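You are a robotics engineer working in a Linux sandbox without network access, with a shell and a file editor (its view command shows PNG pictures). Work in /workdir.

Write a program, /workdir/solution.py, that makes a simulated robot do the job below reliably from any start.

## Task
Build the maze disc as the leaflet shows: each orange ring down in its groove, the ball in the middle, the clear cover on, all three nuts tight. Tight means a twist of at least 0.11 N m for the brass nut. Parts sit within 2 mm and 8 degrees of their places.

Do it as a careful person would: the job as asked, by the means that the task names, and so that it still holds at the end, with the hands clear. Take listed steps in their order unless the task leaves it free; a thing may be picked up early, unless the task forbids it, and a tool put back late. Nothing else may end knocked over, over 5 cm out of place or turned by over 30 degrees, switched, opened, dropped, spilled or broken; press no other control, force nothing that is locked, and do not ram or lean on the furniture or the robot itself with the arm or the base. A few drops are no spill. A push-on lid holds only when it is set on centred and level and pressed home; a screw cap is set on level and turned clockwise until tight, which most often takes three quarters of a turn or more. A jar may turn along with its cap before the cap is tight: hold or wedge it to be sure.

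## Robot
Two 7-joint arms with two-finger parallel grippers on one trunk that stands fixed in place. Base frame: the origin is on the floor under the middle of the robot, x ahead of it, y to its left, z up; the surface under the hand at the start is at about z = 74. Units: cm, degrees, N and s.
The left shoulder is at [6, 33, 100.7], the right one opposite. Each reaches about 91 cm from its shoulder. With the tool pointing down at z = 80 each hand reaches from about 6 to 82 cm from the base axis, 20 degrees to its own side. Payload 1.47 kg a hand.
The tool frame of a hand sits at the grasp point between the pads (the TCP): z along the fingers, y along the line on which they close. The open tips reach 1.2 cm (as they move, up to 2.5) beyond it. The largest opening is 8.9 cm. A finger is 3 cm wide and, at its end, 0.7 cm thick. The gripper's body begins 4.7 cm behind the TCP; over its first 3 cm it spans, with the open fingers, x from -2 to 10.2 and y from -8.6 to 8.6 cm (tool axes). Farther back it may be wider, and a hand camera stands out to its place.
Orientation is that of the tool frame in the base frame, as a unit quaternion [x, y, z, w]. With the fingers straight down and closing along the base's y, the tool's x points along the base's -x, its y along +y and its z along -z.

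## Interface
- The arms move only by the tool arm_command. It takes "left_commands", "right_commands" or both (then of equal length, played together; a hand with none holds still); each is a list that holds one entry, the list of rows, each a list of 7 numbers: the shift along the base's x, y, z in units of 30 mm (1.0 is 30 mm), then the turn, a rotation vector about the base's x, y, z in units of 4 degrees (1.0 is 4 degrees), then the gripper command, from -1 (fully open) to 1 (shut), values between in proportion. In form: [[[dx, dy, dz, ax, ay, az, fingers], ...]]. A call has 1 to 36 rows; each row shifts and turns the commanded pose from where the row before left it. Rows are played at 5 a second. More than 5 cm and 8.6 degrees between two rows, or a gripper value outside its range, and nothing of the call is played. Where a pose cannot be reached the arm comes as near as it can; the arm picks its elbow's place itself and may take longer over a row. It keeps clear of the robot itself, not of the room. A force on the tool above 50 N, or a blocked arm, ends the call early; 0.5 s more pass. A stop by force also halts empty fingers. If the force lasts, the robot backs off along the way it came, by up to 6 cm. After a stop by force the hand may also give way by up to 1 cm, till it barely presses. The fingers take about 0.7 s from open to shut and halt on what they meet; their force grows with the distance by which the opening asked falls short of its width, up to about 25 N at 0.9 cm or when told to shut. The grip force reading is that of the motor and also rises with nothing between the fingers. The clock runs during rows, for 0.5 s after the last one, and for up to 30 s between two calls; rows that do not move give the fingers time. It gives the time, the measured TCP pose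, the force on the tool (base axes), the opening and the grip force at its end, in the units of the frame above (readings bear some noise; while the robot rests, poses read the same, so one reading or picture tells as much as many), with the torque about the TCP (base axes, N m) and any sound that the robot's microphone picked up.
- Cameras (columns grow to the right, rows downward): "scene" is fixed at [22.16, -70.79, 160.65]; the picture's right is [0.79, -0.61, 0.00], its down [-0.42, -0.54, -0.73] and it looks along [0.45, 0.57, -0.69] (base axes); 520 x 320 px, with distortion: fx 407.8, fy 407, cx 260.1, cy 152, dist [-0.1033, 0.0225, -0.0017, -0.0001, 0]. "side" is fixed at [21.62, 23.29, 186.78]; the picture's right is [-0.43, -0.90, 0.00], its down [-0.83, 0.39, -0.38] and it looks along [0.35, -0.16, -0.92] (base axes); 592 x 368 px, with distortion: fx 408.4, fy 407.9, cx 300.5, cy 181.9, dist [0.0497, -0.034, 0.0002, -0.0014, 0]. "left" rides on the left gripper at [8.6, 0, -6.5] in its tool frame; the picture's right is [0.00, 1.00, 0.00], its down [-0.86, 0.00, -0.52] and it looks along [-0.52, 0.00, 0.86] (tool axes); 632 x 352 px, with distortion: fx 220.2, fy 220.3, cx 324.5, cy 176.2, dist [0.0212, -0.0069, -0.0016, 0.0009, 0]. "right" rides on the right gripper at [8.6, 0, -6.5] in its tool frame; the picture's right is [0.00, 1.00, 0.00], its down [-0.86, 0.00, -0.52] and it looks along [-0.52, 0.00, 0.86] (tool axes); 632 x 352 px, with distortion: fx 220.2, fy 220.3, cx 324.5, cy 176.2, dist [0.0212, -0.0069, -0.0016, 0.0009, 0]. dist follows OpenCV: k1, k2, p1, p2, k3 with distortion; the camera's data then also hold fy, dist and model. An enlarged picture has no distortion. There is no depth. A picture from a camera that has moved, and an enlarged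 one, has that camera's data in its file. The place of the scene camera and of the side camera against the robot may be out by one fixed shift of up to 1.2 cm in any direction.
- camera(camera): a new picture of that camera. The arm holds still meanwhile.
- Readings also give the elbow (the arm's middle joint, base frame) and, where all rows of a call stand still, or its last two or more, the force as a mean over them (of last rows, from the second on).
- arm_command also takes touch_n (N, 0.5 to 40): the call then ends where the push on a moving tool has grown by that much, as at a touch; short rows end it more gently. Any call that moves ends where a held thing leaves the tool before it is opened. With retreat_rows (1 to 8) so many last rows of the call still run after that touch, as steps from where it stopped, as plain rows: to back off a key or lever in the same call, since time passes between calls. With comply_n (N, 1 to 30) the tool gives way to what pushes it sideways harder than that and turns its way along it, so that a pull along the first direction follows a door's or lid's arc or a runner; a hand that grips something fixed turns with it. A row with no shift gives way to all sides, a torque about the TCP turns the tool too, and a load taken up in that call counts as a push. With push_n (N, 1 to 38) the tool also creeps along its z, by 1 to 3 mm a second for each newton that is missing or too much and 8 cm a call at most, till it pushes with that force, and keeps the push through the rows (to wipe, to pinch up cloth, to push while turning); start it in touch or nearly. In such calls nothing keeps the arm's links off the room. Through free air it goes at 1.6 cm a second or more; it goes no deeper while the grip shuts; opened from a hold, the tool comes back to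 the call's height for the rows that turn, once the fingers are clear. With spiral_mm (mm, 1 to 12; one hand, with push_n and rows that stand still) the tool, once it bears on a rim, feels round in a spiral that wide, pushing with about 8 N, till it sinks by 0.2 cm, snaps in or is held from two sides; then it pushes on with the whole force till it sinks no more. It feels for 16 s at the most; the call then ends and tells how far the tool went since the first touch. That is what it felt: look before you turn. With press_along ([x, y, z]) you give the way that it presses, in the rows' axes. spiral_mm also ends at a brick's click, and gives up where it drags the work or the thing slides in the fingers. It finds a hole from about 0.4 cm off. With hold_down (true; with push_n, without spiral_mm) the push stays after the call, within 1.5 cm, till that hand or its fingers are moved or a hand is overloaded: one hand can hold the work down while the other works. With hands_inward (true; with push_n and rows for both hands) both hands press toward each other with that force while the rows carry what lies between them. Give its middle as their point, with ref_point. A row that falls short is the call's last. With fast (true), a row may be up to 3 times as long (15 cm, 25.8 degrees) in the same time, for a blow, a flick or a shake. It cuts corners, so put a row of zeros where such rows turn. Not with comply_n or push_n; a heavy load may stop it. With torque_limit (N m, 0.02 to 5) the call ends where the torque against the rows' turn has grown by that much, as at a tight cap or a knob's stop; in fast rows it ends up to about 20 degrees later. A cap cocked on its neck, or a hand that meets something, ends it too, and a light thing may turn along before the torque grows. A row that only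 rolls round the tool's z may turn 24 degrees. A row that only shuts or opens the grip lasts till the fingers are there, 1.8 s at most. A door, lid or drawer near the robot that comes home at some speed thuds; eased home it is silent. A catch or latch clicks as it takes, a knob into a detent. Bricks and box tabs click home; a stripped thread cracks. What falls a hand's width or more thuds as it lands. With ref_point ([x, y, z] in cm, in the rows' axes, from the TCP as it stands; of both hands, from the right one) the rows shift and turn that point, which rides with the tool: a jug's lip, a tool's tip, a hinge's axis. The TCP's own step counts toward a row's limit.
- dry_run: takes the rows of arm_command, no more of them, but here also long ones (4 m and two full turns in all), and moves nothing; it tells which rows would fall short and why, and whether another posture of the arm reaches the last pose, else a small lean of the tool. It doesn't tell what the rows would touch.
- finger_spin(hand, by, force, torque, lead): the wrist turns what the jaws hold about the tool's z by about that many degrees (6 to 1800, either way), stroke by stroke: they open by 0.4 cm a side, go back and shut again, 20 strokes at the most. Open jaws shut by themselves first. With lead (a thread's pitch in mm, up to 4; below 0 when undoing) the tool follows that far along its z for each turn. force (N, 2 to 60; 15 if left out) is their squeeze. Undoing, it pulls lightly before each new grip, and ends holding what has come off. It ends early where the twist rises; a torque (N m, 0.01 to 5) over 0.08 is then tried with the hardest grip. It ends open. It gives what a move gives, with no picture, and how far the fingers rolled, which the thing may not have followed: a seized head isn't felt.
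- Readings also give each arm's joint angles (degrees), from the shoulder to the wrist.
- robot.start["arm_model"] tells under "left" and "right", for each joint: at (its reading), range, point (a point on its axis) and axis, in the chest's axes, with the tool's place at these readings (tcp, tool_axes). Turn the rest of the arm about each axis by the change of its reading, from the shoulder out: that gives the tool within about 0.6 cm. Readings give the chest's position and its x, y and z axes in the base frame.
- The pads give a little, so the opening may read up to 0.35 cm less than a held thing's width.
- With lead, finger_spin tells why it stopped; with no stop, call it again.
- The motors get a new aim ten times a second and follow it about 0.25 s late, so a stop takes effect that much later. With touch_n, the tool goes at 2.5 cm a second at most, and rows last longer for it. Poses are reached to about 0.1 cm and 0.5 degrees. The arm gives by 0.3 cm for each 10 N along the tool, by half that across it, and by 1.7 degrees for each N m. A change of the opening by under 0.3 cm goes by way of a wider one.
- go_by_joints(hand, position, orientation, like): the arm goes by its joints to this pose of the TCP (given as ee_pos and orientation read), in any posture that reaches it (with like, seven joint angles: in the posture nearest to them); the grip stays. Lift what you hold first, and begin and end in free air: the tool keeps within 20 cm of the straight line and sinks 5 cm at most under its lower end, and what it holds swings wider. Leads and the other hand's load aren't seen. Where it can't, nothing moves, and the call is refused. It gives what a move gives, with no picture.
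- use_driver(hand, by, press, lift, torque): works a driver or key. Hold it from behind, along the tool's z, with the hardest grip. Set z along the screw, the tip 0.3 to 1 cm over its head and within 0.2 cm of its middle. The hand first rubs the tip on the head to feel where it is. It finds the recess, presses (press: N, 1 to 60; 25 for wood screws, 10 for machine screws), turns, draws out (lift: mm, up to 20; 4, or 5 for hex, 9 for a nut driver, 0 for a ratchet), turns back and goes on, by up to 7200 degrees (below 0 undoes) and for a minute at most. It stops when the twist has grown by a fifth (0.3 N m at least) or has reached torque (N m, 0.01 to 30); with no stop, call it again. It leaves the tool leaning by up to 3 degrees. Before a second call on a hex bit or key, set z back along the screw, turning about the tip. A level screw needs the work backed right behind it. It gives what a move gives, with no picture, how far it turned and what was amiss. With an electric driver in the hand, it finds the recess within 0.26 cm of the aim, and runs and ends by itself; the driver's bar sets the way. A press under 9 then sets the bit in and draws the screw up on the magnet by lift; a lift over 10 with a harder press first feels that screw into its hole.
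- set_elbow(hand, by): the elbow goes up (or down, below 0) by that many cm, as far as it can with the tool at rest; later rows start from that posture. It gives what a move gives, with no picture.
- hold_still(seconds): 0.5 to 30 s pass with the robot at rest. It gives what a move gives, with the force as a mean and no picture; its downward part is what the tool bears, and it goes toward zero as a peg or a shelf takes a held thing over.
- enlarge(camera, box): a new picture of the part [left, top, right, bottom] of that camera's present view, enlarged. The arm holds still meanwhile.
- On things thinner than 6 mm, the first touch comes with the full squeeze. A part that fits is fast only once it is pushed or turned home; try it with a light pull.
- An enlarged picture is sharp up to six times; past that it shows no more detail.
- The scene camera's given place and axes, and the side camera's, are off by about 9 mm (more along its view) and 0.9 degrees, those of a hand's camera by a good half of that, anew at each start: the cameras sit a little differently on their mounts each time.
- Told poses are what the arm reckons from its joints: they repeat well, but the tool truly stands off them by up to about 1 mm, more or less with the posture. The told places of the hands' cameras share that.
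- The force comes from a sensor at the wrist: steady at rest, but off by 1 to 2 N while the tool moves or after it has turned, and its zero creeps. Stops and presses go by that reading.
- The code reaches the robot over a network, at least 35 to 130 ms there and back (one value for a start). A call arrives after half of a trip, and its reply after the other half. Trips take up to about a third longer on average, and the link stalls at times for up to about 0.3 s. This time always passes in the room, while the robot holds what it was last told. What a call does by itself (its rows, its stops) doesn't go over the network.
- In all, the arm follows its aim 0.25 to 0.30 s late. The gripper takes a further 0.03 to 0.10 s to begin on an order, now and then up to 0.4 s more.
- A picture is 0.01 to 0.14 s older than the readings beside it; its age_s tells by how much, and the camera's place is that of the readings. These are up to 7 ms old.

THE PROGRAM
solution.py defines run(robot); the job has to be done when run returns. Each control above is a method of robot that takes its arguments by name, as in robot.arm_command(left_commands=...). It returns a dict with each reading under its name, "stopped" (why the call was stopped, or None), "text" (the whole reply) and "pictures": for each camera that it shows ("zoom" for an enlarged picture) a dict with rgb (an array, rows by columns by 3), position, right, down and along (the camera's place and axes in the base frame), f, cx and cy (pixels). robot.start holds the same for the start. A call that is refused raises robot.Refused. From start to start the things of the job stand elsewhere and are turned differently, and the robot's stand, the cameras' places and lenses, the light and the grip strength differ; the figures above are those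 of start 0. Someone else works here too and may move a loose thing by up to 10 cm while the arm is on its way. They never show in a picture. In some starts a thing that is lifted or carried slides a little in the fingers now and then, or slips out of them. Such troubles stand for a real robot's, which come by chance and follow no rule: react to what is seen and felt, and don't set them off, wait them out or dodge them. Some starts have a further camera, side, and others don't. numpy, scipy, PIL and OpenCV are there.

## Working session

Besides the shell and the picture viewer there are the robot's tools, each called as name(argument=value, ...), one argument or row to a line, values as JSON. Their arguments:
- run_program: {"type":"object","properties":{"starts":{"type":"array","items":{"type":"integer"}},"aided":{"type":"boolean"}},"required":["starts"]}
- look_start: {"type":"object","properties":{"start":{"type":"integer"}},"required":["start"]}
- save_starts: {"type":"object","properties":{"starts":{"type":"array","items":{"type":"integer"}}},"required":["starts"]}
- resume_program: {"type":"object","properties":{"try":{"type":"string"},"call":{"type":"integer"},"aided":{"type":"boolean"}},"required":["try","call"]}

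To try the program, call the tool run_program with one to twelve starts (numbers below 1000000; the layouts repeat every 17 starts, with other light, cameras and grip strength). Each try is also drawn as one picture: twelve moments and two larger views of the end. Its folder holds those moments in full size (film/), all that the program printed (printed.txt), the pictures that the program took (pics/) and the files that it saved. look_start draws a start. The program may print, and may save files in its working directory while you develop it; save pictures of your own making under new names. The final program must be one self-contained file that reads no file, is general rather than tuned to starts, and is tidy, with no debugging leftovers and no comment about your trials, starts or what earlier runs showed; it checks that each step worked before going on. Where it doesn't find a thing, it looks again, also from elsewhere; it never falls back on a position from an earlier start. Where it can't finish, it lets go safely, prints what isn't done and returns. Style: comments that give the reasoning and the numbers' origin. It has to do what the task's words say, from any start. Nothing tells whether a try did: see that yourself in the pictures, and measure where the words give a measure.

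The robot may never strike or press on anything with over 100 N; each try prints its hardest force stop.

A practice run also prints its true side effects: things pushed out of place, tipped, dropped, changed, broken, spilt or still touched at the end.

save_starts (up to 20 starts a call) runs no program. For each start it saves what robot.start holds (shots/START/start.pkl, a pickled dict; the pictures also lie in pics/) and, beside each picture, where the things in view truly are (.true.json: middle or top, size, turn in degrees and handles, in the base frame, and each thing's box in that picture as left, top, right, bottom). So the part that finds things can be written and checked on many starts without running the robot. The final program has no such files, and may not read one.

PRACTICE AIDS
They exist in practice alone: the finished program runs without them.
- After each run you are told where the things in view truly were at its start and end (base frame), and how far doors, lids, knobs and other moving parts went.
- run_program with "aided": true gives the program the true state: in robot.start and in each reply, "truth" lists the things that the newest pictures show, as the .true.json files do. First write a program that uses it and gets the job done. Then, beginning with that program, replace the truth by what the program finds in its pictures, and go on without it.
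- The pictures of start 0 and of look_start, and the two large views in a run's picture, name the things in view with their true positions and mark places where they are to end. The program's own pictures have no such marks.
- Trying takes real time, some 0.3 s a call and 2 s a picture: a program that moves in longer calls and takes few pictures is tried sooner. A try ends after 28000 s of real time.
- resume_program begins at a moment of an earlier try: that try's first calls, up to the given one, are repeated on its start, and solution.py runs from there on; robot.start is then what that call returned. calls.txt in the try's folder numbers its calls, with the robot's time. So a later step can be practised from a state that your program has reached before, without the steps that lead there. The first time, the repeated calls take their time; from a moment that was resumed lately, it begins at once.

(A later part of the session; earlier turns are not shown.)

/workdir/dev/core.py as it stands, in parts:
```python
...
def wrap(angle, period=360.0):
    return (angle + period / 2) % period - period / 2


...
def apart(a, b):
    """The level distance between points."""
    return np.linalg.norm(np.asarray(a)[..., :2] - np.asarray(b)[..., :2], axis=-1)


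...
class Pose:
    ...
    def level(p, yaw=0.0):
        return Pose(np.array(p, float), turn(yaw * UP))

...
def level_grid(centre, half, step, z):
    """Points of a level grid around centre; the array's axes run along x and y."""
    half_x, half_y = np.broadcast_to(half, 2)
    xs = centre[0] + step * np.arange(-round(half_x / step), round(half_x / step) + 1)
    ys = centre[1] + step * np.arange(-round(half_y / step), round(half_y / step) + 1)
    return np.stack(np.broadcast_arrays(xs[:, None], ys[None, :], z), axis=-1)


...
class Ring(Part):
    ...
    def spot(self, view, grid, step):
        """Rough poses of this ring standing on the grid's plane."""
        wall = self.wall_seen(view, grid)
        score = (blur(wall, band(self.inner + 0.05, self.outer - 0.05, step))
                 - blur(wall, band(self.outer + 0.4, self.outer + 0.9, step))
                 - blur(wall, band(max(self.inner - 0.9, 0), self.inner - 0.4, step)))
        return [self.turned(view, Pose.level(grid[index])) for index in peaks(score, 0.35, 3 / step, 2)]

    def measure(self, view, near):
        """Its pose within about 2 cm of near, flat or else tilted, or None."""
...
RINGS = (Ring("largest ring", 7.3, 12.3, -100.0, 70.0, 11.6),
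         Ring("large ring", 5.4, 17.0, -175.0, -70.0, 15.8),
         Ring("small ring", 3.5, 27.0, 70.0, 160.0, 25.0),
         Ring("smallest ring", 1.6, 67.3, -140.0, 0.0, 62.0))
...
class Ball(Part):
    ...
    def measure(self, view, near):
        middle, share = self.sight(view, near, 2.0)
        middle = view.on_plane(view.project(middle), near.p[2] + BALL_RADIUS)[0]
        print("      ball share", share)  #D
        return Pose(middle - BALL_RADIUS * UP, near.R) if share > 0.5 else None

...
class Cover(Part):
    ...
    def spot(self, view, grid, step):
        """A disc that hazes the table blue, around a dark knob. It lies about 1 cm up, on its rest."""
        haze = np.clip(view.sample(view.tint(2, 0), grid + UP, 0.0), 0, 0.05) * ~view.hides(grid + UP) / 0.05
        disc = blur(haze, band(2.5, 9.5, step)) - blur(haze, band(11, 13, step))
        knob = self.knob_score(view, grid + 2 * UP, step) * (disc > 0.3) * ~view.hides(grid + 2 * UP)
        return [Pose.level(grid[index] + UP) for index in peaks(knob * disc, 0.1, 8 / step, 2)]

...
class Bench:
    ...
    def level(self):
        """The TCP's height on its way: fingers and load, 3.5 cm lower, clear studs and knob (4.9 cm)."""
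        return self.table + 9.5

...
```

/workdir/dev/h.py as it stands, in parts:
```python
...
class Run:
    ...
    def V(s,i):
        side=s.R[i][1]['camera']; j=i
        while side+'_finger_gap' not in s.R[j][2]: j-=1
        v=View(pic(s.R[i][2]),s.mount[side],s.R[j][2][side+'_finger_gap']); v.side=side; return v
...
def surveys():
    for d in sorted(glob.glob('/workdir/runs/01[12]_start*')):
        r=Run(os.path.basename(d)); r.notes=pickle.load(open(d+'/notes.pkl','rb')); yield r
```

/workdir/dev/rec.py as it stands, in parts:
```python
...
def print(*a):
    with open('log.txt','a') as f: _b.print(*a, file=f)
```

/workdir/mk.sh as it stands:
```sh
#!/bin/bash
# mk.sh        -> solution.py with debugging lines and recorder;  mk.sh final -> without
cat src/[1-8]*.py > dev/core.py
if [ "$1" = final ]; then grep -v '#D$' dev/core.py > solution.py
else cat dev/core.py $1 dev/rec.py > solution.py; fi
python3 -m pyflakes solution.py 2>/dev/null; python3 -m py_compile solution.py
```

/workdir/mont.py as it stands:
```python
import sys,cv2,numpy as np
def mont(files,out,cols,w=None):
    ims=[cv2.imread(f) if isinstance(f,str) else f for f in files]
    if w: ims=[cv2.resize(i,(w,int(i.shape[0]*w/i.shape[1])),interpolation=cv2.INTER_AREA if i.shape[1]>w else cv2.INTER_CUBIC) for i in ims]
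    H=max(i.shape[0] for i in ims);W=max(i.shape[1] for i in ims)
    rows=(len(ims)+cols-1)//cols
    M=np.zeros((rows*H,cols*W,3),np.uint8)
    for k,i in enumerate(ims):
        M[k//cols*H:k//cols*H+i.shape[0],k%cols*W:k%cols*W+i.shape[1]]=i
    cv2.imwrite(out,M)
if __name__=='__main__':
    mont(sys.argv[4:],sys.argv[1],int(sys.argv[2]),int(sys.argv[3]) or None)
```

```bash
cd /workdir && cat src/80_job.py dev/rec.py dev/rp.py dev/h.py dev/e7.py
```

```text
# ------------------------------------------------------------------------------ the job
class Job(Hands):
    """The leaflet's steps, each followed by its check."""

    # ---- getting ready
    def find_dish(self):
        """Its middle, to about 2 cm. If the arms hide it, they move aside, and then look along the table."""
        def views():
            yield from (View(picture) for picture in self.link.robot.start["pictures"].values())
            for arm in self.arms:
                self.park(arm)
            yield View(self.link.call("camera", camera="scene")["pictures"]["scene"])
            for y in (15, 40, -15, -40):
                point = np.array([58.0, y, TABLE_GUESS])
                arm = self.nearest_arm(point)
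                self.travel(arm, arm.facing(point, 40, 25))
                yield arm.look()

        for view in views():
            centre, score = spot_dish(view, TABLE_GUESS + FLOOR_HEIGHT)
            print("  dish", centre, score)  #D
            if score > 0.7:
                return centre
        raise Hopeless("the dish is nowhere to be seen")

    def views_of_dish(self, arm, centre, stations):
        views = []
        arm.set_fingers(FULL_OPENING, wait=False)
        for winding, lean, distance in stations:
            pose = arm.facing(centre, distance, winding, lean)
            while arm.slack(pose) < 2:
                pose = pose.shifted(radial(bearing(arm.shoulder - centre)))
            self.travel(arm, pose)
            views.append(arm.look_at(around(centre, RIM_RADII[1] + 1.5, RIM_HEIGHT)))
        return views

    def feel_floor(self, arm, centre):
        """The height of the dish's floor, halfway out, where the shut fingers span the grooves."""
        point = centre + 4.5 * radial(bearing(arm.shoulder - centre)) + (3 + fingertip(0)) * UP
        arm.set_fingers(0, wait=False)
        self.travel(arm, Pose.tool(point, arm.yaw_for(point, 30)))
        if not arm.advance(6, newtons=3):
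            raise Hopeless("the dish's floor is not where it seems to be")
        return arm.pose.p[2] - fingertip(0)

    def prepare(self):
        """Calibrate both hand cameras on the empty dish, and find the parts."""
        centre = self.find_dish()
        builder = self.builder = self.nearest_arm(centre)
        helper = next(arm for arm in self.arms if arm is not builder)
        for arm in self.arms:
            arm.raise_elbow()
        # Four rolls tell the camera's shift from the dish's; two leans tell its height from its pitch.
        views = self.views_of_dish(builder, centre, ((25, 0, 21), (110, 0, 21), (200, 0, 21), (290, 0, 21),
                                                     (180, -20, 21), (25, 15, 22)))
        centre[:2] = align_dish(views[0], centre).p[:2]
        centre[2] = self.feel_floor(builder, centre)
        builder.mount, dish, share = calibrate(views, Pose.level(centre), np.array([3, 3, 0.02, 30]))
        print("  calibrated", builder.mount, dish.p, dish.yaw, share)  #D
        if share < 0.7:
            raise Hopeless("the dish's grooves cannot be made out")
        self.bench.set_dish(dish)
        views = self.views_of_dish(helper, dish.p, ((25, 8, 26), (60, 8, 26), (110, 0, 26)))
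        helper.mount = calibrate(views, dish, np.array([0.05, 0.05, 0.05, 0.1]))[0]
        print("  calibrated", helper.mount)  #D
        self.survey()
        print("  survey", [(part.name, None if part.missing else part.pose.p) for part in self.bench.parts], self.link.readings["clock"])  #D
        cv2.imwrite("bare.png", self.bench.bare[::-1, ::-1] * np.uint8(255))  #D

    # ---- what all steps share
    def present(self, part, height):
        """Hold the part that high over its seat, knowing how it sits in the fingers.

        It is measured over the plain table, since one orange ring cannot be told from another
        behind it. Over the dish a look confirms that it has not slid since.
        Returns that look and the seat in the dish's frame.
        """
        arm, bench = self.builder, self.bench
        load, plain = arm.load, arm.pose
        for _ in range(4):
            held = part.gauge(arm, load.held, bench.rings_beside(part))
            off = load.grip.hand @ held if held else None
            print("    gauge", held and (off.p * 10, turn_vector(off.R)))  #D
            if held is None or apart(off.p, (0, 0)) > part.leeway[0] or off.tilt > part.leeway[1]:
                raise Trouble(f"the {part.name} has slid in the fingers")
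            load.held = held
            cost, seat = self.seat_for(part, load.grip, held.inverse())
            if not np.isfinite(cost):
                raise Trouble(f"the {part.name} cannot be put in as it is held")
            self.travel(arm, seat.shifted(height * UP) @ held.inverse())
            view = arm.look_at(part.outline(arm.pose @ held, 0.5), part.outline(seat, 2.0))
            if part.shows_at(view.without(bench.rings_beside(part)), view.tool @ held):
                return view, bench.dish.inverse() @ seat
            self.travel(arm, plain)
        raise Trouble(f"the {part.name} keeps sliding in the fingers")

    def press_home(self, seat, drop, circles):
        """Lower the load onto its seat from drop cm above. While it rides on an edge, press lightly
        and move it in ever wider circles, each a radius and a twist. True once it is within 1 mm."""
        arm = self.builder
        hand = seat @ arm.load.held.inverse()
        arm.settle(hand.shifted(drop * UP))
        arm.advance(drop + 0.5, newtons=5, step=0.1)
        print("    touch", hand.error_to(arm.pose) * [10, 10, 10, 1, 1, 1], arm.reading("ft_force"))  #D
        for radius, twist in [(0, 0), *circles]:
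            phase = np.arange(0.0, 721.0, 40.0) if radius else np.zeros(4)
            path = np.c_[radius * radial(phase), np.zeros((len(phase), 2)), twist * np.sin(np.radians(1.5 * phase))]
            why = arm.play(np.diff(path, axis=0, prepend=0, append=0), push_n=6,
                           ref_point=((arm.pose @ arm.load.held).p - arm.pose.p).tolist())
            print("    circle", radius, why, hand.error_to(arm.pose) * [10, 10, 10, 1, 1, 1], arm.reading("ft_force"))  #D
            if why:
                raise Trouble(f"the {arm.load.part.name} could not be pressed in ({why})")
            if (arm.pose @ arm.load.held).p[2] < seat.p[2] + 0.1:
                return True
        return False

    # ---- the steps
    def fit_ring(self, ring):
        arm, bench = self.builder, self.bench
        # 2.4 cm up, its foot clears the rings that are in.
        view, seat = self.present(ring, 2.4)
        # The dish has a little play on its plate. Seen beside the ring, the arm's own error drops out too.
        view = view.without([(ring, view.tool @ arm.load.held), *bench.rings_beside(ring)])
        dish, share = fit_pose(DISH.edges, [view], bench.dish, np.array([0.1, 0.1, 0.01, 0.01, 0.01, 0.3]), (0.2, 0.1))
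        print("    dish", bench.dish.error_to(dish) * [10, 10, 10, 1, 1, 1], share)  #D
        if share > 0.6:
            bench.dish = Pose.level([*dish.p[:2], bench.dish.p[2]], dish.yaw)
        twist = np.degrees(0.05 / ring.radius)
        if not self.press_home(bench.dish @ seat, GROOVE_DEPTH + 0.2, [(0.05 * k, twist * k) for k in (1, 2, 3, 4)]):
            raise Trouble(f"the {ring.name} does not drop into its groove")
        self.let_go(arm, arm.load.grip.narrow)
        self.check_ring(ring, bench.dish @ seat)

    def check_ring(self, ring, seat):
        """Two looks from opposite sides tell its height: out of the groove it stands 3 mm higher."""
        arm, views = self.builder, []
        arm.set_fingers(FULL_OPENING, wait=False)
        for winding in sorted((30, 200), key=lambda winding: abs(winding - arm.wound())):
            self.travel(arm, arm.facing(seat.p, 20, winding, -8))
            views.append(arm.look_at(ring.outline(seat, 1.0)).without(self.bench.rings_beside(ring)))
        ring.pose, share = fit_pose(ring.upper_edges, views, seat, FREE, (0.4, 0.2, 0.1, 0.08))
        off = seat.inverse() @ ring.pose
        highest = off(around(np.zeros(3), ring.radius))[:, 2].max()
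        print("    check", off.p * 10, turn_vector(off.R), highest * 10, share)  #D
        if share < 0.6 or highest > GROOVE_DEPTH / 2 or apart(off.p, (0, 0)) > 0.15:
            raise Trouble(f"the {ring.name} is not down in its groove")
        ring.pose = seat

    def drop_ball(self, ball):
        """The fingers do not fit inside the smallest ring, so the ball falls the last 1.6 cm."""
        arm, bench = self.builder, self.bench
        seat = bench.dish @ self.present(ball, 2.0)[1]
        arm.settle(seat @ arm.load.held.inverse())
        self.let_go(arm, 2.0)
        pocket = bench.dish.shifted(-POCKET_DEPTH * UP)
        self.look_down(arm, pocket.p, 19)
        pose = ball.measure(arm.look_at(ball.outline(pocket, 2.0)), pocket)
        print("    ball", pose and (pose.p - pocket.p) * 10)  #D
        if pose is None or apart(pose.p, pocket.p) > 0.18:
            raise Hopeless("the ball is not in the middle")
        ball.pose = pose

    def set_cover(self, cover):
        arm, bench = self.builder, self.bench
        above_studs = STUD_TOP - RIM_HEIGHT + 0.3
        seat = bench.dish @ self.present(cover, above_studs + 1.5)[1]
        if not self.press_home(seat, above_studs, [(0.1 * k, 0.7 * k) for k in (1, 2, 3)]):
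            raise Trouble("the cover does not drop over the studs")
        self.let_go(arm, arm.load.grip.opening)
        view = arm.look()
        pose, share = fit_pose(cover.edges, [view], seat, FREE * NO_YAW, (0.6, 0.3, 0.15, 0.1))
        print("    cover check", seat.error_to(pose) * [10, 10, 10, 1, 1, 1], share)  #D
        cover.pose = seat

    def screw_on(self, nut):
        arm, bench = self.builder, self.bench
        view, seat = self.present(nut, 3.0)
        seat, tip = bench.dish @ seat, bench.dish(nut.stud)
        seen = find_stud(view, tip)
        shift = 0 * tip if seen is None else seen - tip
        seat = seat.shifted(shift)
        arm.settle(seat.at_height(tip[2] + 0.3) @ arm.load.held.inverse())
        arm.advance(1.0, newtons=3, step=0.1)
        print("    touch", ((arm.pose @ arm.load.held).p - tip - shift) * 10)  #D
        why = arm.play(np.zeros((3, 6)), push_n=6, spiral_mm=2)
        print("    spiral", why, ((arm.pose @ arm.load.held).p - tip - shift) * 10)  #D
        held, arm.load, nut.pose = arm.load.held, None, seat
        why = None
        # A call makes about three turns; the stud has thread for about six.
        for _ in range(5):
            # Half as much again as the 0.11 N m asked for, since the wrist's reading is rough.
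            reply = self.link.call("finger_spin", hand=arm.side, by=1800, torque=0.17, lead=STUD_PITCH_MM)
            why = reply["stopped"]
            print("    spin", why, reply.get("fingers rolled"), ((arm.pose @ held).p - seat.p) * 10, reply.get("sound"), np.array(arm.reading("joint angles")))  #D
            if why:
                break
        arm.set_fingers(3.2)
        arm.go(bench.over(arm.pose), step=1.0)
        pose = nut.measure_aloft(arm.look_at(nut.outline(seat, 1.5)), seat)
        print("    nut check", pose and seat.error_to(pose) * [10, 10, 10, 1, 1, 1])  #D
        if pose is None:
            nut.missing = True
            raise Trouble(f"{nut.name} is not on its stud")
        if "torque asked" not in (why or "") or abs(pose.p[2] - seat.p[2]) > 0.2:
            raise Hopeless(f"{nut.name} did not come tight on the cover ({why})")

    def complete(self, part, step):
        """Do one step, with fresh attempts after a slip, a missed grip or a failed check."""
        for _ in range(6):
            try:
                self.recover()
                self.fetch(part)
                step(part)
                part.fitted = True
                print(f"FITTED {part.name} t={self.link.readings['clock']}")  #D
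                return
            except Trouble as trouble:
                print(f"Trying again: {trouble}.")
        raise Hopeless(f"the {part.name} could not be fitted in six attempts")

    def build(self):
        bench = self.bench
        self.prepare()
        for ring in bench.rings:
            self.complete(ring, self.fit_ring)
        self.complete(bench.ball, self.drop_ball)
        self.complete(bench.cover, self.set_cover)
        for nut in bench.nuts:
            self.complete(nut, self.screw_on)

    def leave(self):
        """Set down whatever is still held, and take both hands away."""
        for action in (self.recover, *(functools.partial(self.park, arm) for arm in self.arms)):
            with contextlib.suppress(Trouble):
                action()


def run(robot):
    job = Job(robot)
    try:
        job.build()
    except (Trouble, Hopeless) as reason:
        print(f"Stopped: {reason}.")
    job.leave()
    undone = [part.name for part in job.bench.parts if not part.fitted]
    print(f"Not fitted: {', '.join(undone)}." if undone else "The maze disc is built and its nuts are tight.")


# ======================= development wrapper (not part of the solution)
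import pickle as _pk, time as _time
np.set_printoptions(precision=2, suppress=True, linewidth=160)
class _Rec:
    def __init__(s, robot):
        s._r = robot; s.start = robot.start; s.Refused = robot.Refused; s._n = 0
        s._f = open('rec.pkl', 'wb'); s._dump('start', {}, robot.start)
    def _dump(s, name, kw, r):
        r = dict(r)
        if 'pictures' in r:
            r['pictures'] = {k: {**p, 'rgb': cv2.imencode('.png', p['rgb'], [cv2.IMWRITE_PNG_COMPRESSION, 1])[1] if name == 'start' else None} for k, p in r['pictures'].items()}
        _pk.dump((name, kw, r), s._f); s._f.flush()
    def __getattr__(s, name):
        fn = getattr(s._r, name)
        def call(**kw):
            r = fn(**kw); s._n += 1; s._dump(name, kw, r); return r
        return call
_run = run
def run(robot):
    _run(_Rec(robot))
import builtins as _b
def print(*a):
    with open('log.txt','a') as f: _b.print(*a, file=f)
import pickle,glob,cv2,numpy as np,sys,json,re,os
sys.path.insert(0,'/workdir'); from mont import mont
np.set_printoptions(precision=2,suppress=True,linewidth=170)
def records(d):
    d='/workdir/runs/'+d; out=[]
    files=[f for f in sorted(glob.glob(d+'/pics/*.png'),key=lambda f:int(os.path.basename(f).split('_')[0])) if not os.path.basename(f).startswith('000_')]
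    with open(d+'/rec.pkl','rb') as f:
        while True:
            try: name,kw,r=pickle.load(f)
            except Exception: break
            for k,p in r.get('pictures',{}).items():
                if name=='start': p['rgb']=cv2.imdecode(p['rgb'],1)
                else: p['file']=files.pop(0)
            out.append((name,kw,r))
    return out
def pic(r):
    p=dict(list(r['pictures'].values())[0]); p['rgb']=cv2.imread(p['file'])[...,::-1].copy(); return p
class Refused(Exception): pass
class End(BaseException): pass
class Replay:
    Refused=Refused
    def __init__(s,d): s.R=records(d); s.start=s.R[0][2]; s.i=0
    def __getattr__(s,name):
        def call(**kw):
            s.i+=1
            if s.i>=len(s.R): raise End('end of record')
            n,k,r=s.R[s.i]
            if n!=name: raise End(f'call {s.i}: recorded {n}, asked {name}')
            if r.get('pictures'): r=dict(r,pictures={list(r['pictures'])[0]:pic(r)})
            return r
        return call
def views(d):
    import core
    m=pickle.load(open(f'/workdir/runs/{d}/cal.pkl','rb')); out=[]
    for n,k,r in records(d)[1:]:
        if r.get('pictures'):
            v=core.View(pic(r),m[0] if k['camera']=='left' else m[1],8.89); v.side=k['camera']; v.kind=n; out.append(v)
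    return out,core.Pose.level(m[2],m[3])
def truth(s):
    sys.path.insert(0,'/workdir'); import tr
    T=tr.truth(s%17,'/workdir/shots')
    if s%17==3: T.append({'name':'steel ball','centre':[74.3,-4.5,74.6]})
    return T
def bgr(v): return np.ascontiguousarray(v.rgb[...,::-1].astype(np.uint8))
def dots(im,uv,col=(0,0,255),k=1):
    for u in np.reshape(uv,(-1,2)):
        if np.isfinite(u).all() and abs(u).max()<5000: cv2.circle(im,(int(round((u[0]+.5)*k-.5)),int(round((u[1]+.5)*k-.5))),1 if k>1 else 0,col,-1)
    return im
from rp import *
import core
from core import *
class Run:
    def __init__(s,d):
        s.d=d; s.R=records(d); L=open(f'/workdir/runs/{d}/log.txt').read()
        m=[np.array(x.split(),float) for x in re.findall(r'calibrated \[([^\]]*)\]',L)]
        s.mount={'left':m[0],'right':m[1] if len(m)>1 else np.zeros(6)}
        g=re.search(r'calibrated \[[^\]]*\] \[([^\]]*)\] (\S+)',L); s.dish=Pose.level(np.array(g[1].split(),float),float(g[2]))
        s.start=int(d.split('start')[1].split('_')[0])
    def V(s,i):
        side=s.R[i][1]['camera']; j=i
        while side+'_finger_gap' not in s.R[j][2]: j-=1
        v=View(pic(s.R[i][2]),s.mount[side],s.R[j][2][side+'_finger_gap']); v.side=side; return v
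    def pics(s,kind=None): return [i for i,(n,k,r) in enumerate(s.R) if i and r.get('pictures') and (kind is None or n==kind)]
def overlay(v,e,pose,k=2):
    im=cv2.resize(bgr(v),None,fx=k,fy=k,interpolation=cv2.INTER_CUBIC)
    ok=abs(e.misfit(pose))<max(.05,.8/e.scale)
    dots(im,e.pixels[ok],(255,0,0),k); dots(im,e.pixels[~ok],(255,0,255),k); return im
def surveys():
    for d in sorted(glob.glob('/workdir/runs/01[12]_start*')):
        r=Run(os.path.basename(d)); r.notes=pickle.load(open(d+'/notes.pkl','rb')); yield r
def run(robot):
    job=Job(robot); notes=[]
    def scan(point,distance=30.):
        bench,arm,step=job.bench,job.nearest_arm(point),.15
        job.look_down(arm,np.r_[point[:2],bench.table],distance)
        r=job.link.call('camera',camera=arm.side); i0=robot._n
        view=View(r['pictures'][arm.side],arm.mount,arm.opening); T=r['truth']; Z=[]
        for t in T:
            p=np.array([*t['centre'][:2],74.])
            if (abs(p-point)[:2]<20).all() and any(w in t['name'] for w in('ring','nut','ball','clear')):
                ext={'largest':8.8,'large':6.9,'small':5,'smallest':3.1,'clear':10.1}.get(t['name'].split()[0],1)
                arm.look_at(around(p,ext+2.5,1.5)); Z.append((robot._n,t['name'],p))
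        grid=level_grid(point,30,step,74.)
        F=[q for q in specks(view,grid,step) if (abs(q.p-point)[:2]<20).all() and bench.gaps(q.p[None])[0]>.8
           and all(apart(q.p,t['centre'])>(t['size'][0]/2+1.5 if 'rest' not in t['name'] else 0) for t in T)]
        for q in F[:3]:
            arm.look_at(around(q.p,3.5,1.5)); Z.append((robot._n,'false',q.p))
        notes.append((i0,point,T,Z))
    job.scan=scan
    try: job.prepare()
    except Exception as e: print('ERR',repr(e))
    _pk.dump(notes,open('notes.pkl','wb'))
```

```bash
cd /workdir && nproc && free -g | head -2 && cat > dev/s1.py <<'EOF'
from h import *
r=next(surveys())
print(r.d, r.dish.p, r.dish.yaw)
for i0,point,T,Z in r.notes[:2]:
    print(i0,point,Z)
    for t in T: print('   ',t)
EOF
cd dev && python3 s1.py; ls ../runs; ls ../runs/011_start18
```

```text
2
               total        used        free      shared  buff/cache   available
Mem:               3           0           3           0           0           3
011_start18 [60.52  1.95 75.52] 0.043499479767138055
30 [ 46.52 -10.05  75.52] [(31, 'largest maze ring', array([ 51.5, -19.7,  74. ])), (32, 'brass nut', array([47.2, -2.1, 74. ]))]
    {'name': 'smallest maze ring', 'centre': [55.3, -42.2, 74.9], 'size': [3.9, 4.0, 1.8], 'yaw': -139.0, 'tilt': 0, 'foot_top_z': [74.0, 75.8]}
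    {'name': 'small maze ring', 'centre': [72.0, 31.0, 74.9], 'size': [7.6, 7.4, 1.8], 'yaw': -57.0, 'tilt': 0, 'foot_top_z': [74.0, 75.8]}
    {'name': 'large maze ring', 'centre': [83.4, -28.1, 74.9], 'size': [11.9, 11.2, 1.8], 'yaw': 177.0, 'tilt': 0, 'foot_top_z': [74.0, 75.8]}
    {'name': 'largest maze ring', 'centre': [51.5, -19.7, 74.9], 'size': [15.0, 15.1, 1.8], 'yaw': 89.0, 'tilt': 0, 'foot_top_z': [74.0, 75.8]}
    {'name': 'steel ball', 'centre': [69.3, -18.2, 74.6], 'size': [1.2, 1.2, 1.2], 'yaw': -160.0, 'tilt': 0, 'foot_top_z': [74.0, 75.2]}
    {'name': 'clear cover', 'centre': [52.0, 28.1, 76.1], 'size': [20.3, 20.3, 1.9], 'yaw': 100.0, 'tilt': 0, 'foot_top_z': [75.2, 77.1]}
    {'name': 'brass nut', 'centre': [47.2, -2.1, 74.7], 'size': [2.0, 2.0, 1.5], 'yaw': -66.0, 'tilt': 0, 'foot_top_z': [74.0, 75.5]}
    {'name': 'brass nut', 'centre': [85.7, 31.7, 74.7], 'size': [2.0, 2.0, 1.5], 'yaw': -101.0, 'tilt': 0, 'foot_top_z': [74.0, 75.5]}
    {'name': 'brass nut', 'centre': [73.1, 45.7, 74.7], 'size': [2.0, 2.0, 1.5], 'yaw': 92.0, 'tilt': 0, 'foot_top_z': [74.0, 75.5]}
    {'name': 'maze dish', 'centre': [60.5, 2.0, 76.4], 'size': [20.0, 20.0, 3.7], 'yaw': -90.0, 'tilt': 0, 'foot_top_z': [74.6, 78.3]}
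    {'name': 'tower pole', 'centre': [55.0, 70.0, 76.9], 'size': [2.5, 2.5, 5.9], 'yaw': -90.0, 'tilt': 0, 'foot_top_z': [74.0, 79.9]}
    {'name': 'lamp module', 'centre': [56.0, 60.0, 76.1], 'size': [5.0, 5.0, 4.2], 'yaw': -90.0, 'tilt': 0, 'foot_top_z': [74.0, 78.2]}
    {'name': 'ball holder', 'centre': [73.5, -14.0, 74.6], 'size': [3.6, 3.6, 1.2], 'yaw': -90.0, 'tilt': 0, 'foot_top_z': [74.0, 75.2]}
    {'name': 'lamp module', 'centre': [67.0, 59.0, 76.1], 'size': [5.0, 5.0, 4.2], 'yaw': -90.0, 'tilt': 0, 'foot_top_z': [74.0, 78.2]}
    {'name': 'tower lid', 'centre': [67.0, 69.5, 74.8], 'size': [5.0, 5.0, 1.6], 'yaw': -90.0, 'tilt': 0, 'foot_top_z': [74.0, 75.6]}
    {'name': 'cover rest', 'centre': [56.4, 26.4, 74.6], 'size': [12.0, 12.0, 1.2], 'yaw': -101.0, 'tilt': 0, 'foot_top_z': [74.0, 75.2]}
35 [46.52 13.95 75.52] [(36, 'clear cover', array([52. , 28.1, 74. ])), (37, 'brass nut', array([47.2, -2.1, 74. ]))]
    {'name': 'smallest maze ring', 'centre': [55.3, -42.2, 74.9], 'size': [3.9, 4.0, 1.8], 'yaw': -139.0, 'tilt': 0, 'foot_top_z': [74.0, 75.8]}
    {'name': 'small maze ring', 'centre': [72.0, 31.0, 74.9], 'size': [7.6, 7.4, 1.8], 'yaw': -57.0, 'tilt': 0, 'foot_top_z': [74.0, 75.8]}
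    {'name': 'large maze ring', 'centre': [83.4, -28.1, 74.9], 'size': [11.9, 11.2, 1.8], 'yaw': 177.0, 'tilt': 0, 'foot_top_z': [74.0, 75.8]}
    {'name': 'largest maze ring', 'centre': [51.5, -19.7, 74.9], 'size': [15.0, 15.1, 1.8], 'yaw': 89.0, 'tilt': 0, 'foot_top_z': [74.0, 75.8]}
    {'name': 'steel ball', 'centre': [69.3, -18.2, 74.6], 'size': [1.2, 1.2, 1.2], 'yaw': -160.0, 'tilt': 0, 'foot_top_z': [74.0, 75.2]}
    {'name': 'clear cover', 'centre': [52.0, 28.1, 76.1], 'size': [20.3, 20.3, 1.9], 'yaw': 100.0, 'tilt': 0, 'foot_top_z': [75.2, 77.1]}
    {'name': 'brass nut', 'centre': [47.2, -2.1, 74.7], 'size': [2.0, 2.0, 1.5], 'yaw': -66.0, 'tilt': 0, 'foot_top_z': [74.0, 75.5]}
    {'name': 'brass nut', 'centre': [85.7, 31.7, 74.7], 'size': [2.0, 2.0, 1.5], 'yaw': -101.0, 'tilt': 0, 'foot_top_z': [74.0, 75.5]}
    {'name': 'brass nut', 'centre': [73.1, 45.7, 74.7], 'size': [2.0, 2.0, 1.5], 'yaw': 92.0, 'tilt': 0, 'foot_top_z': [74.0, 75.5]}
    {'name': 'cover rest', 'centre': [56.4, 26.4, 74.6], 'size': [12.0, 12.0, 1.2], 'yaw': -101.0, 'tilt': 0, 'foot_top_z': [74.0, 75.2]}
    {'name': 'maze dish', 'centre': [60.5, 2.0, 76.4], 'size': [20.0, 20.0, 3.7], 'yaw': -90.0, 'tilt': 0, 'foot_top_z': [74.6, 78.3]}
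    {'name': 'leaflet', 'centre': [89.6, 4.8, 87.3], 'size': [42.0, 19.3, 26.5], 'yaw': -92.0, 'tilt': 0, 'foot_top_z': [74.0, 100.5]}
    {'name': 'ball holder', 'centre': [73.5, -14.0, 74.6], 'size': [3.6, 3.6, 1.2], 'yaw': -90.0, 'tilt': 0, 'foot_top_z': [74.0, 75.2]}
002_start0
003_start0
004_start0
005_start0
005_start2
006_start1
006_start11
006_start13
006_start14
006_start15
006_start16
006_start3
006_start4
006_start5
006_start6
006_start7
006_start9
007_start0
008_start0
009_start0
010_start0
011_start18
011_start19
011_start20
011_start21
011_start22
011_start23
011_start24
011_start25
011_start26
011_start27
011_start28
011_start29
012_start30
012_start31
012_start32
012_start33
012_start34
012_start35
012_start37
012_start38
012_start43
012_start46
bare.png
calls.txt
film
film.png
log.txt
notes.pkl
pics
printed.txt
rec.pkl
solution.py
```

```bash
cd /workdir && ./mk.sh && cat > dev/s2.py <<'EOF'
# ring benchmark on survey data
from h import *
import builtins,time
shares=[]
def quiet(*a):
    if 'share' in a[0]: shares.append(round(float(a[1]),2))
core.print=quiet
NAME={'largest':0,'large':1,'small':2,'smallest':3}
tot=[0,0,0,0,0]; ims=[]
for r in surveys():
    for i0,point,T,Z in r.notes:
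        v=r.V(i0); grid=level_grid(point,30,.15,74.)
        for k,ring in enumerate(RINGS):
            t=[t for t in T if 'ring' in t['name'] and NAME[t['name'].split()[0]]==k]
            S=[p for p in ring.spot(v,grid,.15) if (abs(p.p-point)[:2]<20).all()]
            inside=t and (abs(np.array(t[0]['centre'])-point)[:2]<20).all()
            hit=[p for p in S if t and apart(p.p,t[0]['centre'])<1]
            tot[2]+=len(S)-len(hit)
            if not inside: continue
            tot[0]+=1; tot[1]+=bool(hit)
            z=[z for z in Z if z[1]==t[0]['name']][0]
            shares.clear(); vz=r.V(z[0])
            pose=ring.measure(vz,hit[0] if hit else Pose.level(z[2]))
            ok=pose is not None and apart(pose.p,z[2])<.7 and abs(wrap(pose.yaw-t[0]['yaw']))<3
            tot[3]+=ok
            if not(hit and ok) or shares[0]<.85:
                print(r.d,i0,z[0],ring.name,(z[2]-point)[:2],'spot',bool(hit),shares,pose and ((pose.p-z[2]),round(wrap(pose.yaw-t[0]['yaw']),1)))
                ims.append((r.d,z[0]))
print(tot); pickle.dump(ims,open('bad.pkl','wb'))
EOF
cd dev && time python3 s2.py
```

```text
011_start18 30 31 largest ring [ 4.98 -9.65] spot True [0.89] (array([0.03, 0.04, 0.1 ]), np.float64(160.4))
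011_start18 42 43 small ring [-2.52 -6.95] spot True [0.92] (array([-0.01,  0.03,  0.04]), np.float64(-110.2))
011_start18 47 48 small ring [-2.52 17.05] spot True [1.0] (array([-0.01,  0.15,  0.01]), np.float64(-110.1))
011_start18 54 55 large ring [  8.88 -18.05] spot True [0.92] (array([-0.44, -0.01,  0.07]), np.float64(20.1))
011_start18 59 61 large ring [8.88 5.95] spot True [0.92] (array([-0.43,  0.09,  0.05]), np.float64(20.4))
011_start18 59 60 smallest ring [-19.22  -8.15] spot True [1.0] (array([ 0.28, -0.25,  0.01]), np.float64(90.1))
011_start18 67 69 largest ring [ 4.98 14.35] spot True [0.93] (array([0.04, 0.15, 0.11]), np.float64(160.2))
011_start18 67 68 smallest ring [ 8.78 -8.15] spot True [0.99] (array([ 0.43, -0.24,  0.01]), np.float64(90.1))
011_start19 29 30 largest ring [  0.06 -11.6 ] spot True [0.39] None
011_start19 42 43 small ring [ 9.76 10.3 ] spot True [0.96] (array([0.02, 0.08, 0.01]), np.float64(-110.6))
011_start19 52 53 smallest ring [ -2.04 -16.7 ] spot False [0.48] None
011_start19 59 61 large ring [ 1.76 -4.7 ] spot True [0.49] None
011_start19 59 60 smallest ring [-2.04  7.3 ] spot True [0.69] None
011_start19 66 67 largest ring [ 0.06 12.4 ] spot True [0.79] (array([0.21, 0.14, 0.04]), np.float64(160.1))
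011_start20 30 31 largest ring [-2.61 -9.21] spot True [0.81] (array([-0.06, -0.15,  0.06]), np.float64(160.2))
011_start20 45 46 small ring [-2.81 -9.01] spot True [0.89] (array([-0.01,  0.1 ,  0.02]), np.float64(-109.9))
011_start20 51 52 small ring [-2.81 14.99] spot True [0.98] (array([ 0.04,  0.15, -0.  ]), np.float64(-109.9))
011_start20 66 67 large ring [-6.51 -5.31] spot True [0.89] (array([ 0.05,  0.4 , -0.  ]), np.float64(19.6))
011_start20 73 75 largest ring [-2.61 14.79] spot True [0.95] (array([-0.09, -0.06,  0.04]), np.float64(160.1))
011_start20 73 74 smallest ring [-3.81  0.29] spot True [0.98] (array([-0.3 , -0.42,  0.01]), np.float64(90.2))
011_start21 30 31 largest ring [  2.81 -18.78] spot True [0.96] (array([-0.22, -0.15,  0.13]), np.float64(159.8))
011_start21 42 43 small ring [14.71 -2.68] spot True [0.98] (array([-0.08, -0.1 ,  0.02]), np.float64(-110.8))
011_start21 57 58 large ring [ 10.71 -18.98] spot True [0.96] (array([-0.38,  0.  , -0.06]), np.float64(19.7))
011_start21 62 64 large ring [10.71  5.02] spot True [0.97] (array([-0.22,  0.06,  0.06]), np.float64(19.7))
011_start21 62 63 smallest ring [-9.29  2.52] spot True [0.96] (array([ 0.34, -0.28,  0.01]), np.float64(89.2))
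011_start21 69 71 largest ring [2.81 5.22] spot True [0.96] (array([-0.05, -0.11,  0.04]), np.float64(159.9))
011_start21 69 70 smallest ring [18.71  2.52] spot True [1.0] (array([ 0.44, -0.49, -0.  ]), np.float64(89.0))
011_start22 30 32 largest ring [-3.16 -7.28] spot True [0.86] (array([-0.15,  0.1 ,  0.04]), np.float64(159.9))
011_start22 30 31 smallest ring [  7.94 -19.58] spot True [0.96] (array([ 0.39,  0.27, -0.01]), np.float64(89.6))
011_start22 44 45 small ring [ 8.74 -1.68] spot True [0.94] (array([ 0.12,  0.1 , -0.  ]), np.float64(-110.5))
011_start22 66 67 large ring [-4.26 -2.48] spot True [0.89] (array([-0.1 , -0.47,  0.05]), np.float64(19.8))
011_start22 72 74 largest ring [-3.16 16.72] spot True [0.94] (array([-0.2 ,  0.  ,  0.05]), np.float64(160.1))
011_start22 72 73 smallest ring [7.94 4.42] spot True [0.99] (array([0.41, 0.16, 0.01]), np.float64(89.6))
011_start23 31 32 largest ring [-2.82 -9.19] spot True [0.89] (array([0.09, 0.18, 0.05]), np.float64(160.2))
011_start23 46 47 small ring [11.28  9.71] spot True [0.99] (array([0.09, 0.24, 0.04]), np.float64(-109.5))
011_start23 59 60 large ring [ -1.02 -18.69] spot True [0.36] None
011_start23 67 69 large ring [-1.02  5.31] spot True [0.89] (array([ 0.48, -0.03,  0.06]), np.float64(20.5))
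011_start23 67 68 smallest ring [-19.02  -4.69] spot True [0.99] (array([-0.5, -0.1,  0. ]), np.float64(89.9))
011_start23 74 76 largest ring [-2.82 14.81] spot True [0.9] (array([0.07, 0.15, 0.04]), np.float64(160.0))
011_start23 74 75 smallest ring [ 8.98 -4.69] spot True [0.98] (array([-0.46, -0.04,  0.  ]), np.float64(89.6))
011_start24 32 33 largest ring [  3.   -11.77] spot True [0.87] (array([0.08, 0.15, 0.03]), np.float64(160.2))
011_start24 49 50 small ring [ 9.6  10.13] spot True [0.98] (array([0.01, 0.23, 0.01]), np.float64(-109.5))
011_start24 68 69 large ring [ 5.5  -0.37] spot True [0.93] (array([-0.09, -0.27,  0.06]), np.float64(19.6))
011_start24 74 76 largest ring [ 3.   12.23] spot True [0.94] (array([-0.06,  0.28,  0.06]), np.float64(160.0))
011_start24 74 75 smallest ring [-4.1  -4.77] spot True [1.0] (array([-0.33,  0.6 ,  0.  ]), np.float64(89.8))
011_start25 31 32 largest ring [  4.85 -16.25] spot True [0.92] (array([-0.14,  0.  , -0.06]), np.float64(159.7))
011_start25 46 47 small ring [-4.95 -5.35] spot True [0.81] (array([-0.08, -0.06,  0.01]), np.float64(-110.1))
011_start25 52 53 small ring [-4.95 18.65] spot True [0.94] (array([-0.11,  0.06,  0.03]), np.float64(-110.3))
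011_start25 64 66 large ring [ 4.55 -6.25] spot True [0.92] (array([-0.34, -0.22,  0.06]), np.float64(20.4))
011_start25 64 65 smallest ring [-19.15 -11.25] spot True [0.97] (array([0.24, 0.21, 0.  ]), np.float64(90.1))
011_start25 72 74 largest ring [4.85 7.75] spot True [0.86] (array([-0.17, -0.02,  0.07]), np.float64(160.0))
011_start25 72 73 smallest ring [  8.85 -11.25] spot True [1.0] (array([0.34, 0.4 , 0.  ]), np.float64(90.3))
011_start26 30 31 largest ring [  4.21 -13.33] spot True [0.93] (array([-0.19, -0.08,  0.  ]), np.float64(160.2))
011_start26 44 45 small ring [-0.59  4.07] spot True [0.81] (array([0.09, 0.19, 0.02]), np.float64(-110.2))
011_start26 63 64 large ring [1.11 0.67] spot True [0.93] (array([-0.03, -0.39,  0.04]), np.float64(20.0))
011_start26 70 72 largest ring [ 4.21 10.67] spot True [0.71] (array([-0.14, -0.09,  0.02]), np.float64(160.3))
011_start26 70 71 smallest ring [ 7.71 -8.83] spot True [0.93] (array([0.26, 0.32, 0.05]), np.float64(90.1))
011_start27 30 31 largest ring [ 12.17 -10.69] spot True [0.92] (array([-0.12, -0.19,  0.07]), np.float64(159.7))
011_start27 44 45 small ring [4.77 9.11] spot True [0.95] (array([-0.05, -0.07,  0.05]), np.float64(-110.7))
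011_start27 57 58 largest ring [-15.83 -10.69] spot True [0.95] (array([-0.17,  0.05,  0.03]), np.float64(159.6))
011_start27 62 65 largest ring [-15.83  13.31] spot False [0.0] None
011_start27 62 64 large ring [-18.23  -7.99] spot True [0.94] (array([-0.26, -0.19,  0.  ]), np.float64(20.0))
011_start27 62 63 smallest ring [-4.33 -1.19] spot True [0.96] (array([ 0.05, -0.5 , -0.  ]), np.float64(89.8))
011_start27 70 72 largest ring [12.17 13.31] spot True [0.85] (array([ 0.02, -0.13, -0.04]), np.float64(159.7))
011_start27 70 71 large ring [ 9.77 -7.99] spot True [0.97] (array([-0.24, -0.4 ,  0.05]), np.float64(19.8))
011_start28 32 33 largest ring [  7.45 -11.61] spot True [0.92] (array([-0.19,  0.14,  0.08]), np.float64(159.9))
011_start28 45 46 small ring [-1.75 -1.51] spot True [0.97] (array([-0.09,  0.09,  0.04]), np.float64(-110.7))
011_start28 63 64 large ring [-1.05 -6.31] spot True [0.75] (array([ 0.13, -0.43,  0.02]), np.float64(19.9))
011_start28 69 71 largest ring [ 7.45 12.39] spot True [0.94] (array([-0.08,  0.2 ,  0.01]), np.float64(159.7))
011_start28 69 70 smallest ring [ 6.05 -7.81] spot True [0.98] (array([ 0.23, -0.44,  0.  ]), np.float64(89.8))
011_start29 30 31 largest ring [  4.26 -11.86] spot True [0.91] (array([-0.08,  0.05, -0.02]), np.float64(160.2))
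011_start29 46 47 small ring [13.56  3.34] spot True [0.97] (array([ 0.13, -0.05, -0.01]), np.float64(-110.4))
011_start29 70 71 large ring [-6.34 -9.66] spot True [0.91] (array([-0.09, -0.21,  0.  ]), np.float64(20.2))
011_start29 75 77 largest ring [ 4.26 12.14] spot True [0.93] (array([-0.18, -0.02, -0.03]), np.float64(160.2))
011_start29 75 76 smallest ring [ 5.76 -7.16] spot True [0.99] (array([ 0.39, -0.09,  0.  ]), np.float64(90.1))
012_start30 31 32 largest ring [  1.59 -14.22] spot True [0.92] (array([-0.3 , -0.24,  0.1 ]), np.float64(159.2))
012_start30 42 43 small ring [-0.81  3.48] spot True [0.93] (array([0.04, 0.01, 0.01]), np.float64(-110.6))
012_start30 60 62 large ring [ 0.09 -7.42] spot True [0.91] (array([-0.26,  0.26,  0.05]), np.float64(19.6))
012_start30 60 61 smallest ring [-17.91 -10.72] spot True [1.0] (array([ 0.26, -0.26, -0.04]), np.float64(89.5))
012_start30 66 68 largest ring [1.59 9.78] spot True [0.88] (array([-0.1 , -0.23,  0.03]), np.float64(159.5))
012_start30 66 67 smallest ring [ 10.09 -10.72] spot True [1.0] (array([ 0.35, -0.55,  0.  ]), np.float64(89.5))
012_start31 31 32 largest ring [ 12.61 -10.79] spot True [0.94] (array([-0.04, -0.14,  0.04]), np.float64(160.6))
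012_start31 39 40 small ring [3.71 2.91] spot True [0.89] (array([ 0.04, -0.28,  0.03]), np.float64(-110.4))
012_start31 53 54 largest ring [-15.39 -10.79] spot True [0.89] (array([-0.02, -0.14,  0.07]), np.float64(160.6))
012_start31 60 62 largest ring [-15.39  13.21] spot True [0.58, 0.32, 0.32] None
012_start31 60 61 large ring [ 6.91 -6.99] spot True [0.93] (array([0.03, 0.38, 0.05]), np.float64(19.6))
012_start31 66 68 largest ring [12.61 13.21] spot True [0.91] (array([ 0.19, -0.12,  0.05]), np.float64(159.9))
012_start31 66 67 smallest ring [ 0.01 -3.89] spot True [0.97] (array([0.06, 0.31, 0.01]), np.float64(89.3))
012_start32 31 32 largest ring [  7.94 -11.59] spot True [0.94] (array([-0.12,  0.1 ,  0.  ]), np.float64(159.8))
012_start32 47 48 small ring [11.04 -9.99] spot True [0.97] (array([-0.21,  0.15, -0.01]), np.float64(-110.1))
012_start32 51 52 small ring [11.04 14.01] spot True [0.95] (array([-0.11,  0.15,  0.04]), np.float64(-110.3))
012_start32 64 65 large ring [-1.46 -7.19] spot True [0.84] (array([0.46, 0.03, 0.05]), np.float64(20.3))
012_start32 71 73 largest ring [ 7.94 12.41] spot True [0.89] (array([-0.16,  0.14, -0.01]), np.float64(160.0))
012_start32 71 72 smallest ring [ -0.06 -10.59] spot True [0.95] (array([-0.36, -0.47,  0.01]), np.float64(89.4))
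012_start33 29 31 largest ring [-8.38 -5.16] spot True [0.84] (array([ 0.1 , -0.12,  0.04]), np.float64(160.1))
012_start33 29 30 large ring [ 12.72 -16.16] spot True [0.95] (array([ 0.35, -0.18,  0.01]), np.float64(20.2))
012_start33 42 43 small ring [ 9.92 -3.16] spot True [0.96] (array([-0.  , -0.08, -0.01]), np.float64(-110.0))
012_start33 51 52 large ring [-15.28 -16.16] spot True [0.97] (array([ 0.25, -0.35,  0.02]), np.float64(20.1))
012_start33 60 62 large ring [-15.28   7.84] spot False [0.35] None
012_start33 60 61 smallest ring [-15.28  -8.76] spot False [0.47] None
012_start33 67 70 largest ring [-8.38 18.84] spot True [0.33] None
012_start33 67 69 large ring [12.72  7.84] spot False [0.32] None
012_start33 67 68 smallest ring [12.72 -8.76] spot True [0.52] None
012_start34 29 31 largest ring [  5.63 -13.5 ] spot True [0.95] (array([ 0.09, -0.2 ,  0.02]), np.float64(159.7))
012_start34 29 30 smallest ring [-7.77  7.6 ] spot True [0.64] None
012_start34 34 35 smallest ring [ -7.77 -16.4 ] spot True [0.99] (array([-0.  , -0.53, -0.  ]), np.float64(89.9))
012_start34 44 45 small ring [-0.87  0.8 ] spot True [0.93] (array([0.15, 0.14, 0.04]), np.float64(-110.0))
012_start34 62 63 large ring [-1.77 -3.9 ] spot True [0.92] (array([ 0.43, -0.13,  0.07]), np.float64(19.6))
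012_start34 70 71 largest ring [ 5.63 10.5 ] spot True [0.94] (array([-0.02, -0.2 ,  0.02]), np.float64(159.8))
012_start35 32 33 largest ring [ 5.01 -9.67] spot True [0.68, 0.78] (array([-0.01,  0.09,  0.18]), np.float64(160.2))
012_start35 45 46 small ring [-2.49 -6.97] spot True [0.89] (array([-0.05,  0.1 ,  0.01]), np.float64(-110.4))
012_start35 50 51 small ring [-2.49 17.03] spot True [0.98] (array([0.11, 0.24, 0.  ]), np.float64(-110.5))
012_start35 58 59 large ring [  8.91 -18.07] spot True [0.95] (array([-0.37,  0.14, -0.  ]), np.float64(20.0))
012_start35 63 65 large ring [8.91 5.93] spot True [0.9] (array([-0.22,  0.24,  0.04]), np.float64(20.1))
012_start35 63 64 smallest ring [-19.19  -8.17] spot True [1.0] (array([0.52, 0.05, 0.06]), np.float64(89.9))
012_start35 71 73 largest ring [ 5.01 14.33] spot True [0.88] (array([0.12, 0.15, 0.02]), np.float64(160.0))
012_start35 71 72 smallest ring [ 8.81 -8.17] spot True [0.97] (array([ 0.42, -0.25,  0.01]), np.float64(89.9))
012_start37 35 36 largest ring [-2.58 -9.21] spot True [0.89] (array([-0.18, -0.03,  0.11]), np.float64(159.8))
012_start37 49 50 small ring [-2.78 -9.01] spot True [0.94] (array([-0.11,  0.16,  0.01]), np.float64(-110.2))
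012_start37 55 56 small ring [-2.78 14.99] spot True [0.96] (array([0.09, 0.22, 0.02]), np.float64(-110.5))
012_start37 70 71 large ring [-6.48 -5.31] spot True [0.84] (array([-0.13,  0.48,  0.01]), np.float64(19.3))
012_start37 76 78 largest ring [-2.58 14.79] spot True [0.92] (array([-0.02,  0.06,  0.02]), np.float64(159.7))
012_start37 76 77 smallest ring [-3.78  0.29] spot True [0.95] (array([-0.33, -0.29,  0.01]), np.float64(89.8))
012_start38 30 31 largest ring [  2.85 -18.81] spot False [0.32, 0.89] (array([-0.83, -0.48,  1.05]), np.float64(160.8))
012_start38 47 48 small ring [14.75 -2.71] spot False [0.35, 0.98] (array([-0.9 , -0.23, -1.18]), np.float64(-110.2))
012_start38 61 62 large ring [ 10.75 -19.01] spot False [0.34, 0.95] (array([0.65, 0.87, 1.06]), np.float64(20.5))
012_start38 66 68 large ring [10.75  4.99] spot False [0.25, 0.97] (array([0.67, 0.64, 1.27]), np.float64(20.8))
012_start38 66 67 smallest ring [-9.25  2.49] spot True [0.67, 0.95] (array([ 1.31, -0.01,  0.76]), np.float64(90.1))
012_start38 74 76 largest ring [2.85 5.19] spot False [0.24, 0.95] (array([-1.1 ,  0.07,  1.01]), np.float64(160.9))
012_start38 74 75 smallest ring [18.75  2.49] spot True [0.9] (array([-0.16,  0.01,  0.01]), np.float64(89.5))
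012_start43 30 31 largest ring [  4.15 -13.3 ] spot True [0.93] (array([ 0.01, -0.18,  0.07]), np.float64(160.4))
012_start43 44 45 small ring [-0.65  4.1 ] spot True [0.82] (array([0.07, 0.2 , 0.03]), np.float64(-110.0))
012_start43 63 64 large ring [1.05 0.7 ] spot True [0.96] (array([ 0.08, -0.57,  0.08]), np.float64(20.2))
012_start43 70 72 largest ring [ 4.15 10.7 ] spot True [0.89] (array([-0.01, -0.12,  0.04]), np.float64(160.8))
012_start43 70 71 smallest ring [ 7.65 -8.8 ] spot True [0.98] (array([0.46, 0.28, 0.  ]), np.float64(90.4))
012_start46 30 31 largest ring [  4.25 -11.9 ] spot True [0.91] (array([-0.2 , -0.02,  0.04]), np.float64(160.1))
012_start46 45 46 small ring [13.55  3.4 ] spot True [1.0] (array([ 0.2 , -0.24,  0.03]), np.float64(-110.9))
012_start46 68 69 large ring [-6.35 -9.6 ] spot True [0.92] (array([-0.24, -0.26,  0.02]), np.float64(20.1))
012_start46 73 75 largest ring [ 4.25 12.1 ] spot True [0.92] (array([-0.12, -0.02,  0.03]), np.float64(160.2))
012_start46 73 74 smallest ring [ 5.75 -7.2 ] spot True [0.97] (array([ 0.43, -0.13,  0.01]), np.float64(90.2))
[140, 130, 11, np.int64(0), 0]
real	1m6.118s
user	1m0.191s
sys	0m7.204s
```

```bash
cd /workdir && cat runs/012_start38/log.txt | cut -c1-200 | head; cat > dev/s3.py <<'EOF'
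from h import *
L=[('011_start19',29),('011_start19',30),('011_start19',52),('011_start19',53),('011_start23',59),('011_start23',60),('011_start27',62),('011_start27',65),('012_start33',60),('012_start33',62),('012_start33',67),('012_start33',69)]
F=[Run(d).R[i][2] for d,i in L]
os.system('cd /workdir; python3 mont.py dev/o.png 3 632 '+' '.join(list(r['pictures'].values())[0]['file'] for r in F))
EOF
cd dev && python3 s3.py
```

```text
  dish [60.4  0.  75.5] 0.9994357
  calibrated [ 0.01 -0.06  0.16 -0.83  0.06  0.27] [60.45  2.01 75.45] 0.30318945098665456 0.9963235294117647
  calibrated [-0.26 -0.24 -0.79  0.61 -0.04  0.11]
  survey [('largest ring', None), ('large ring', None), ('small ring', None), ('smallest ring', None), ('ball', None), ('cover', None), ('nut 1', None), ('nut 2', None), ('nut 3', None)] 144.5
```

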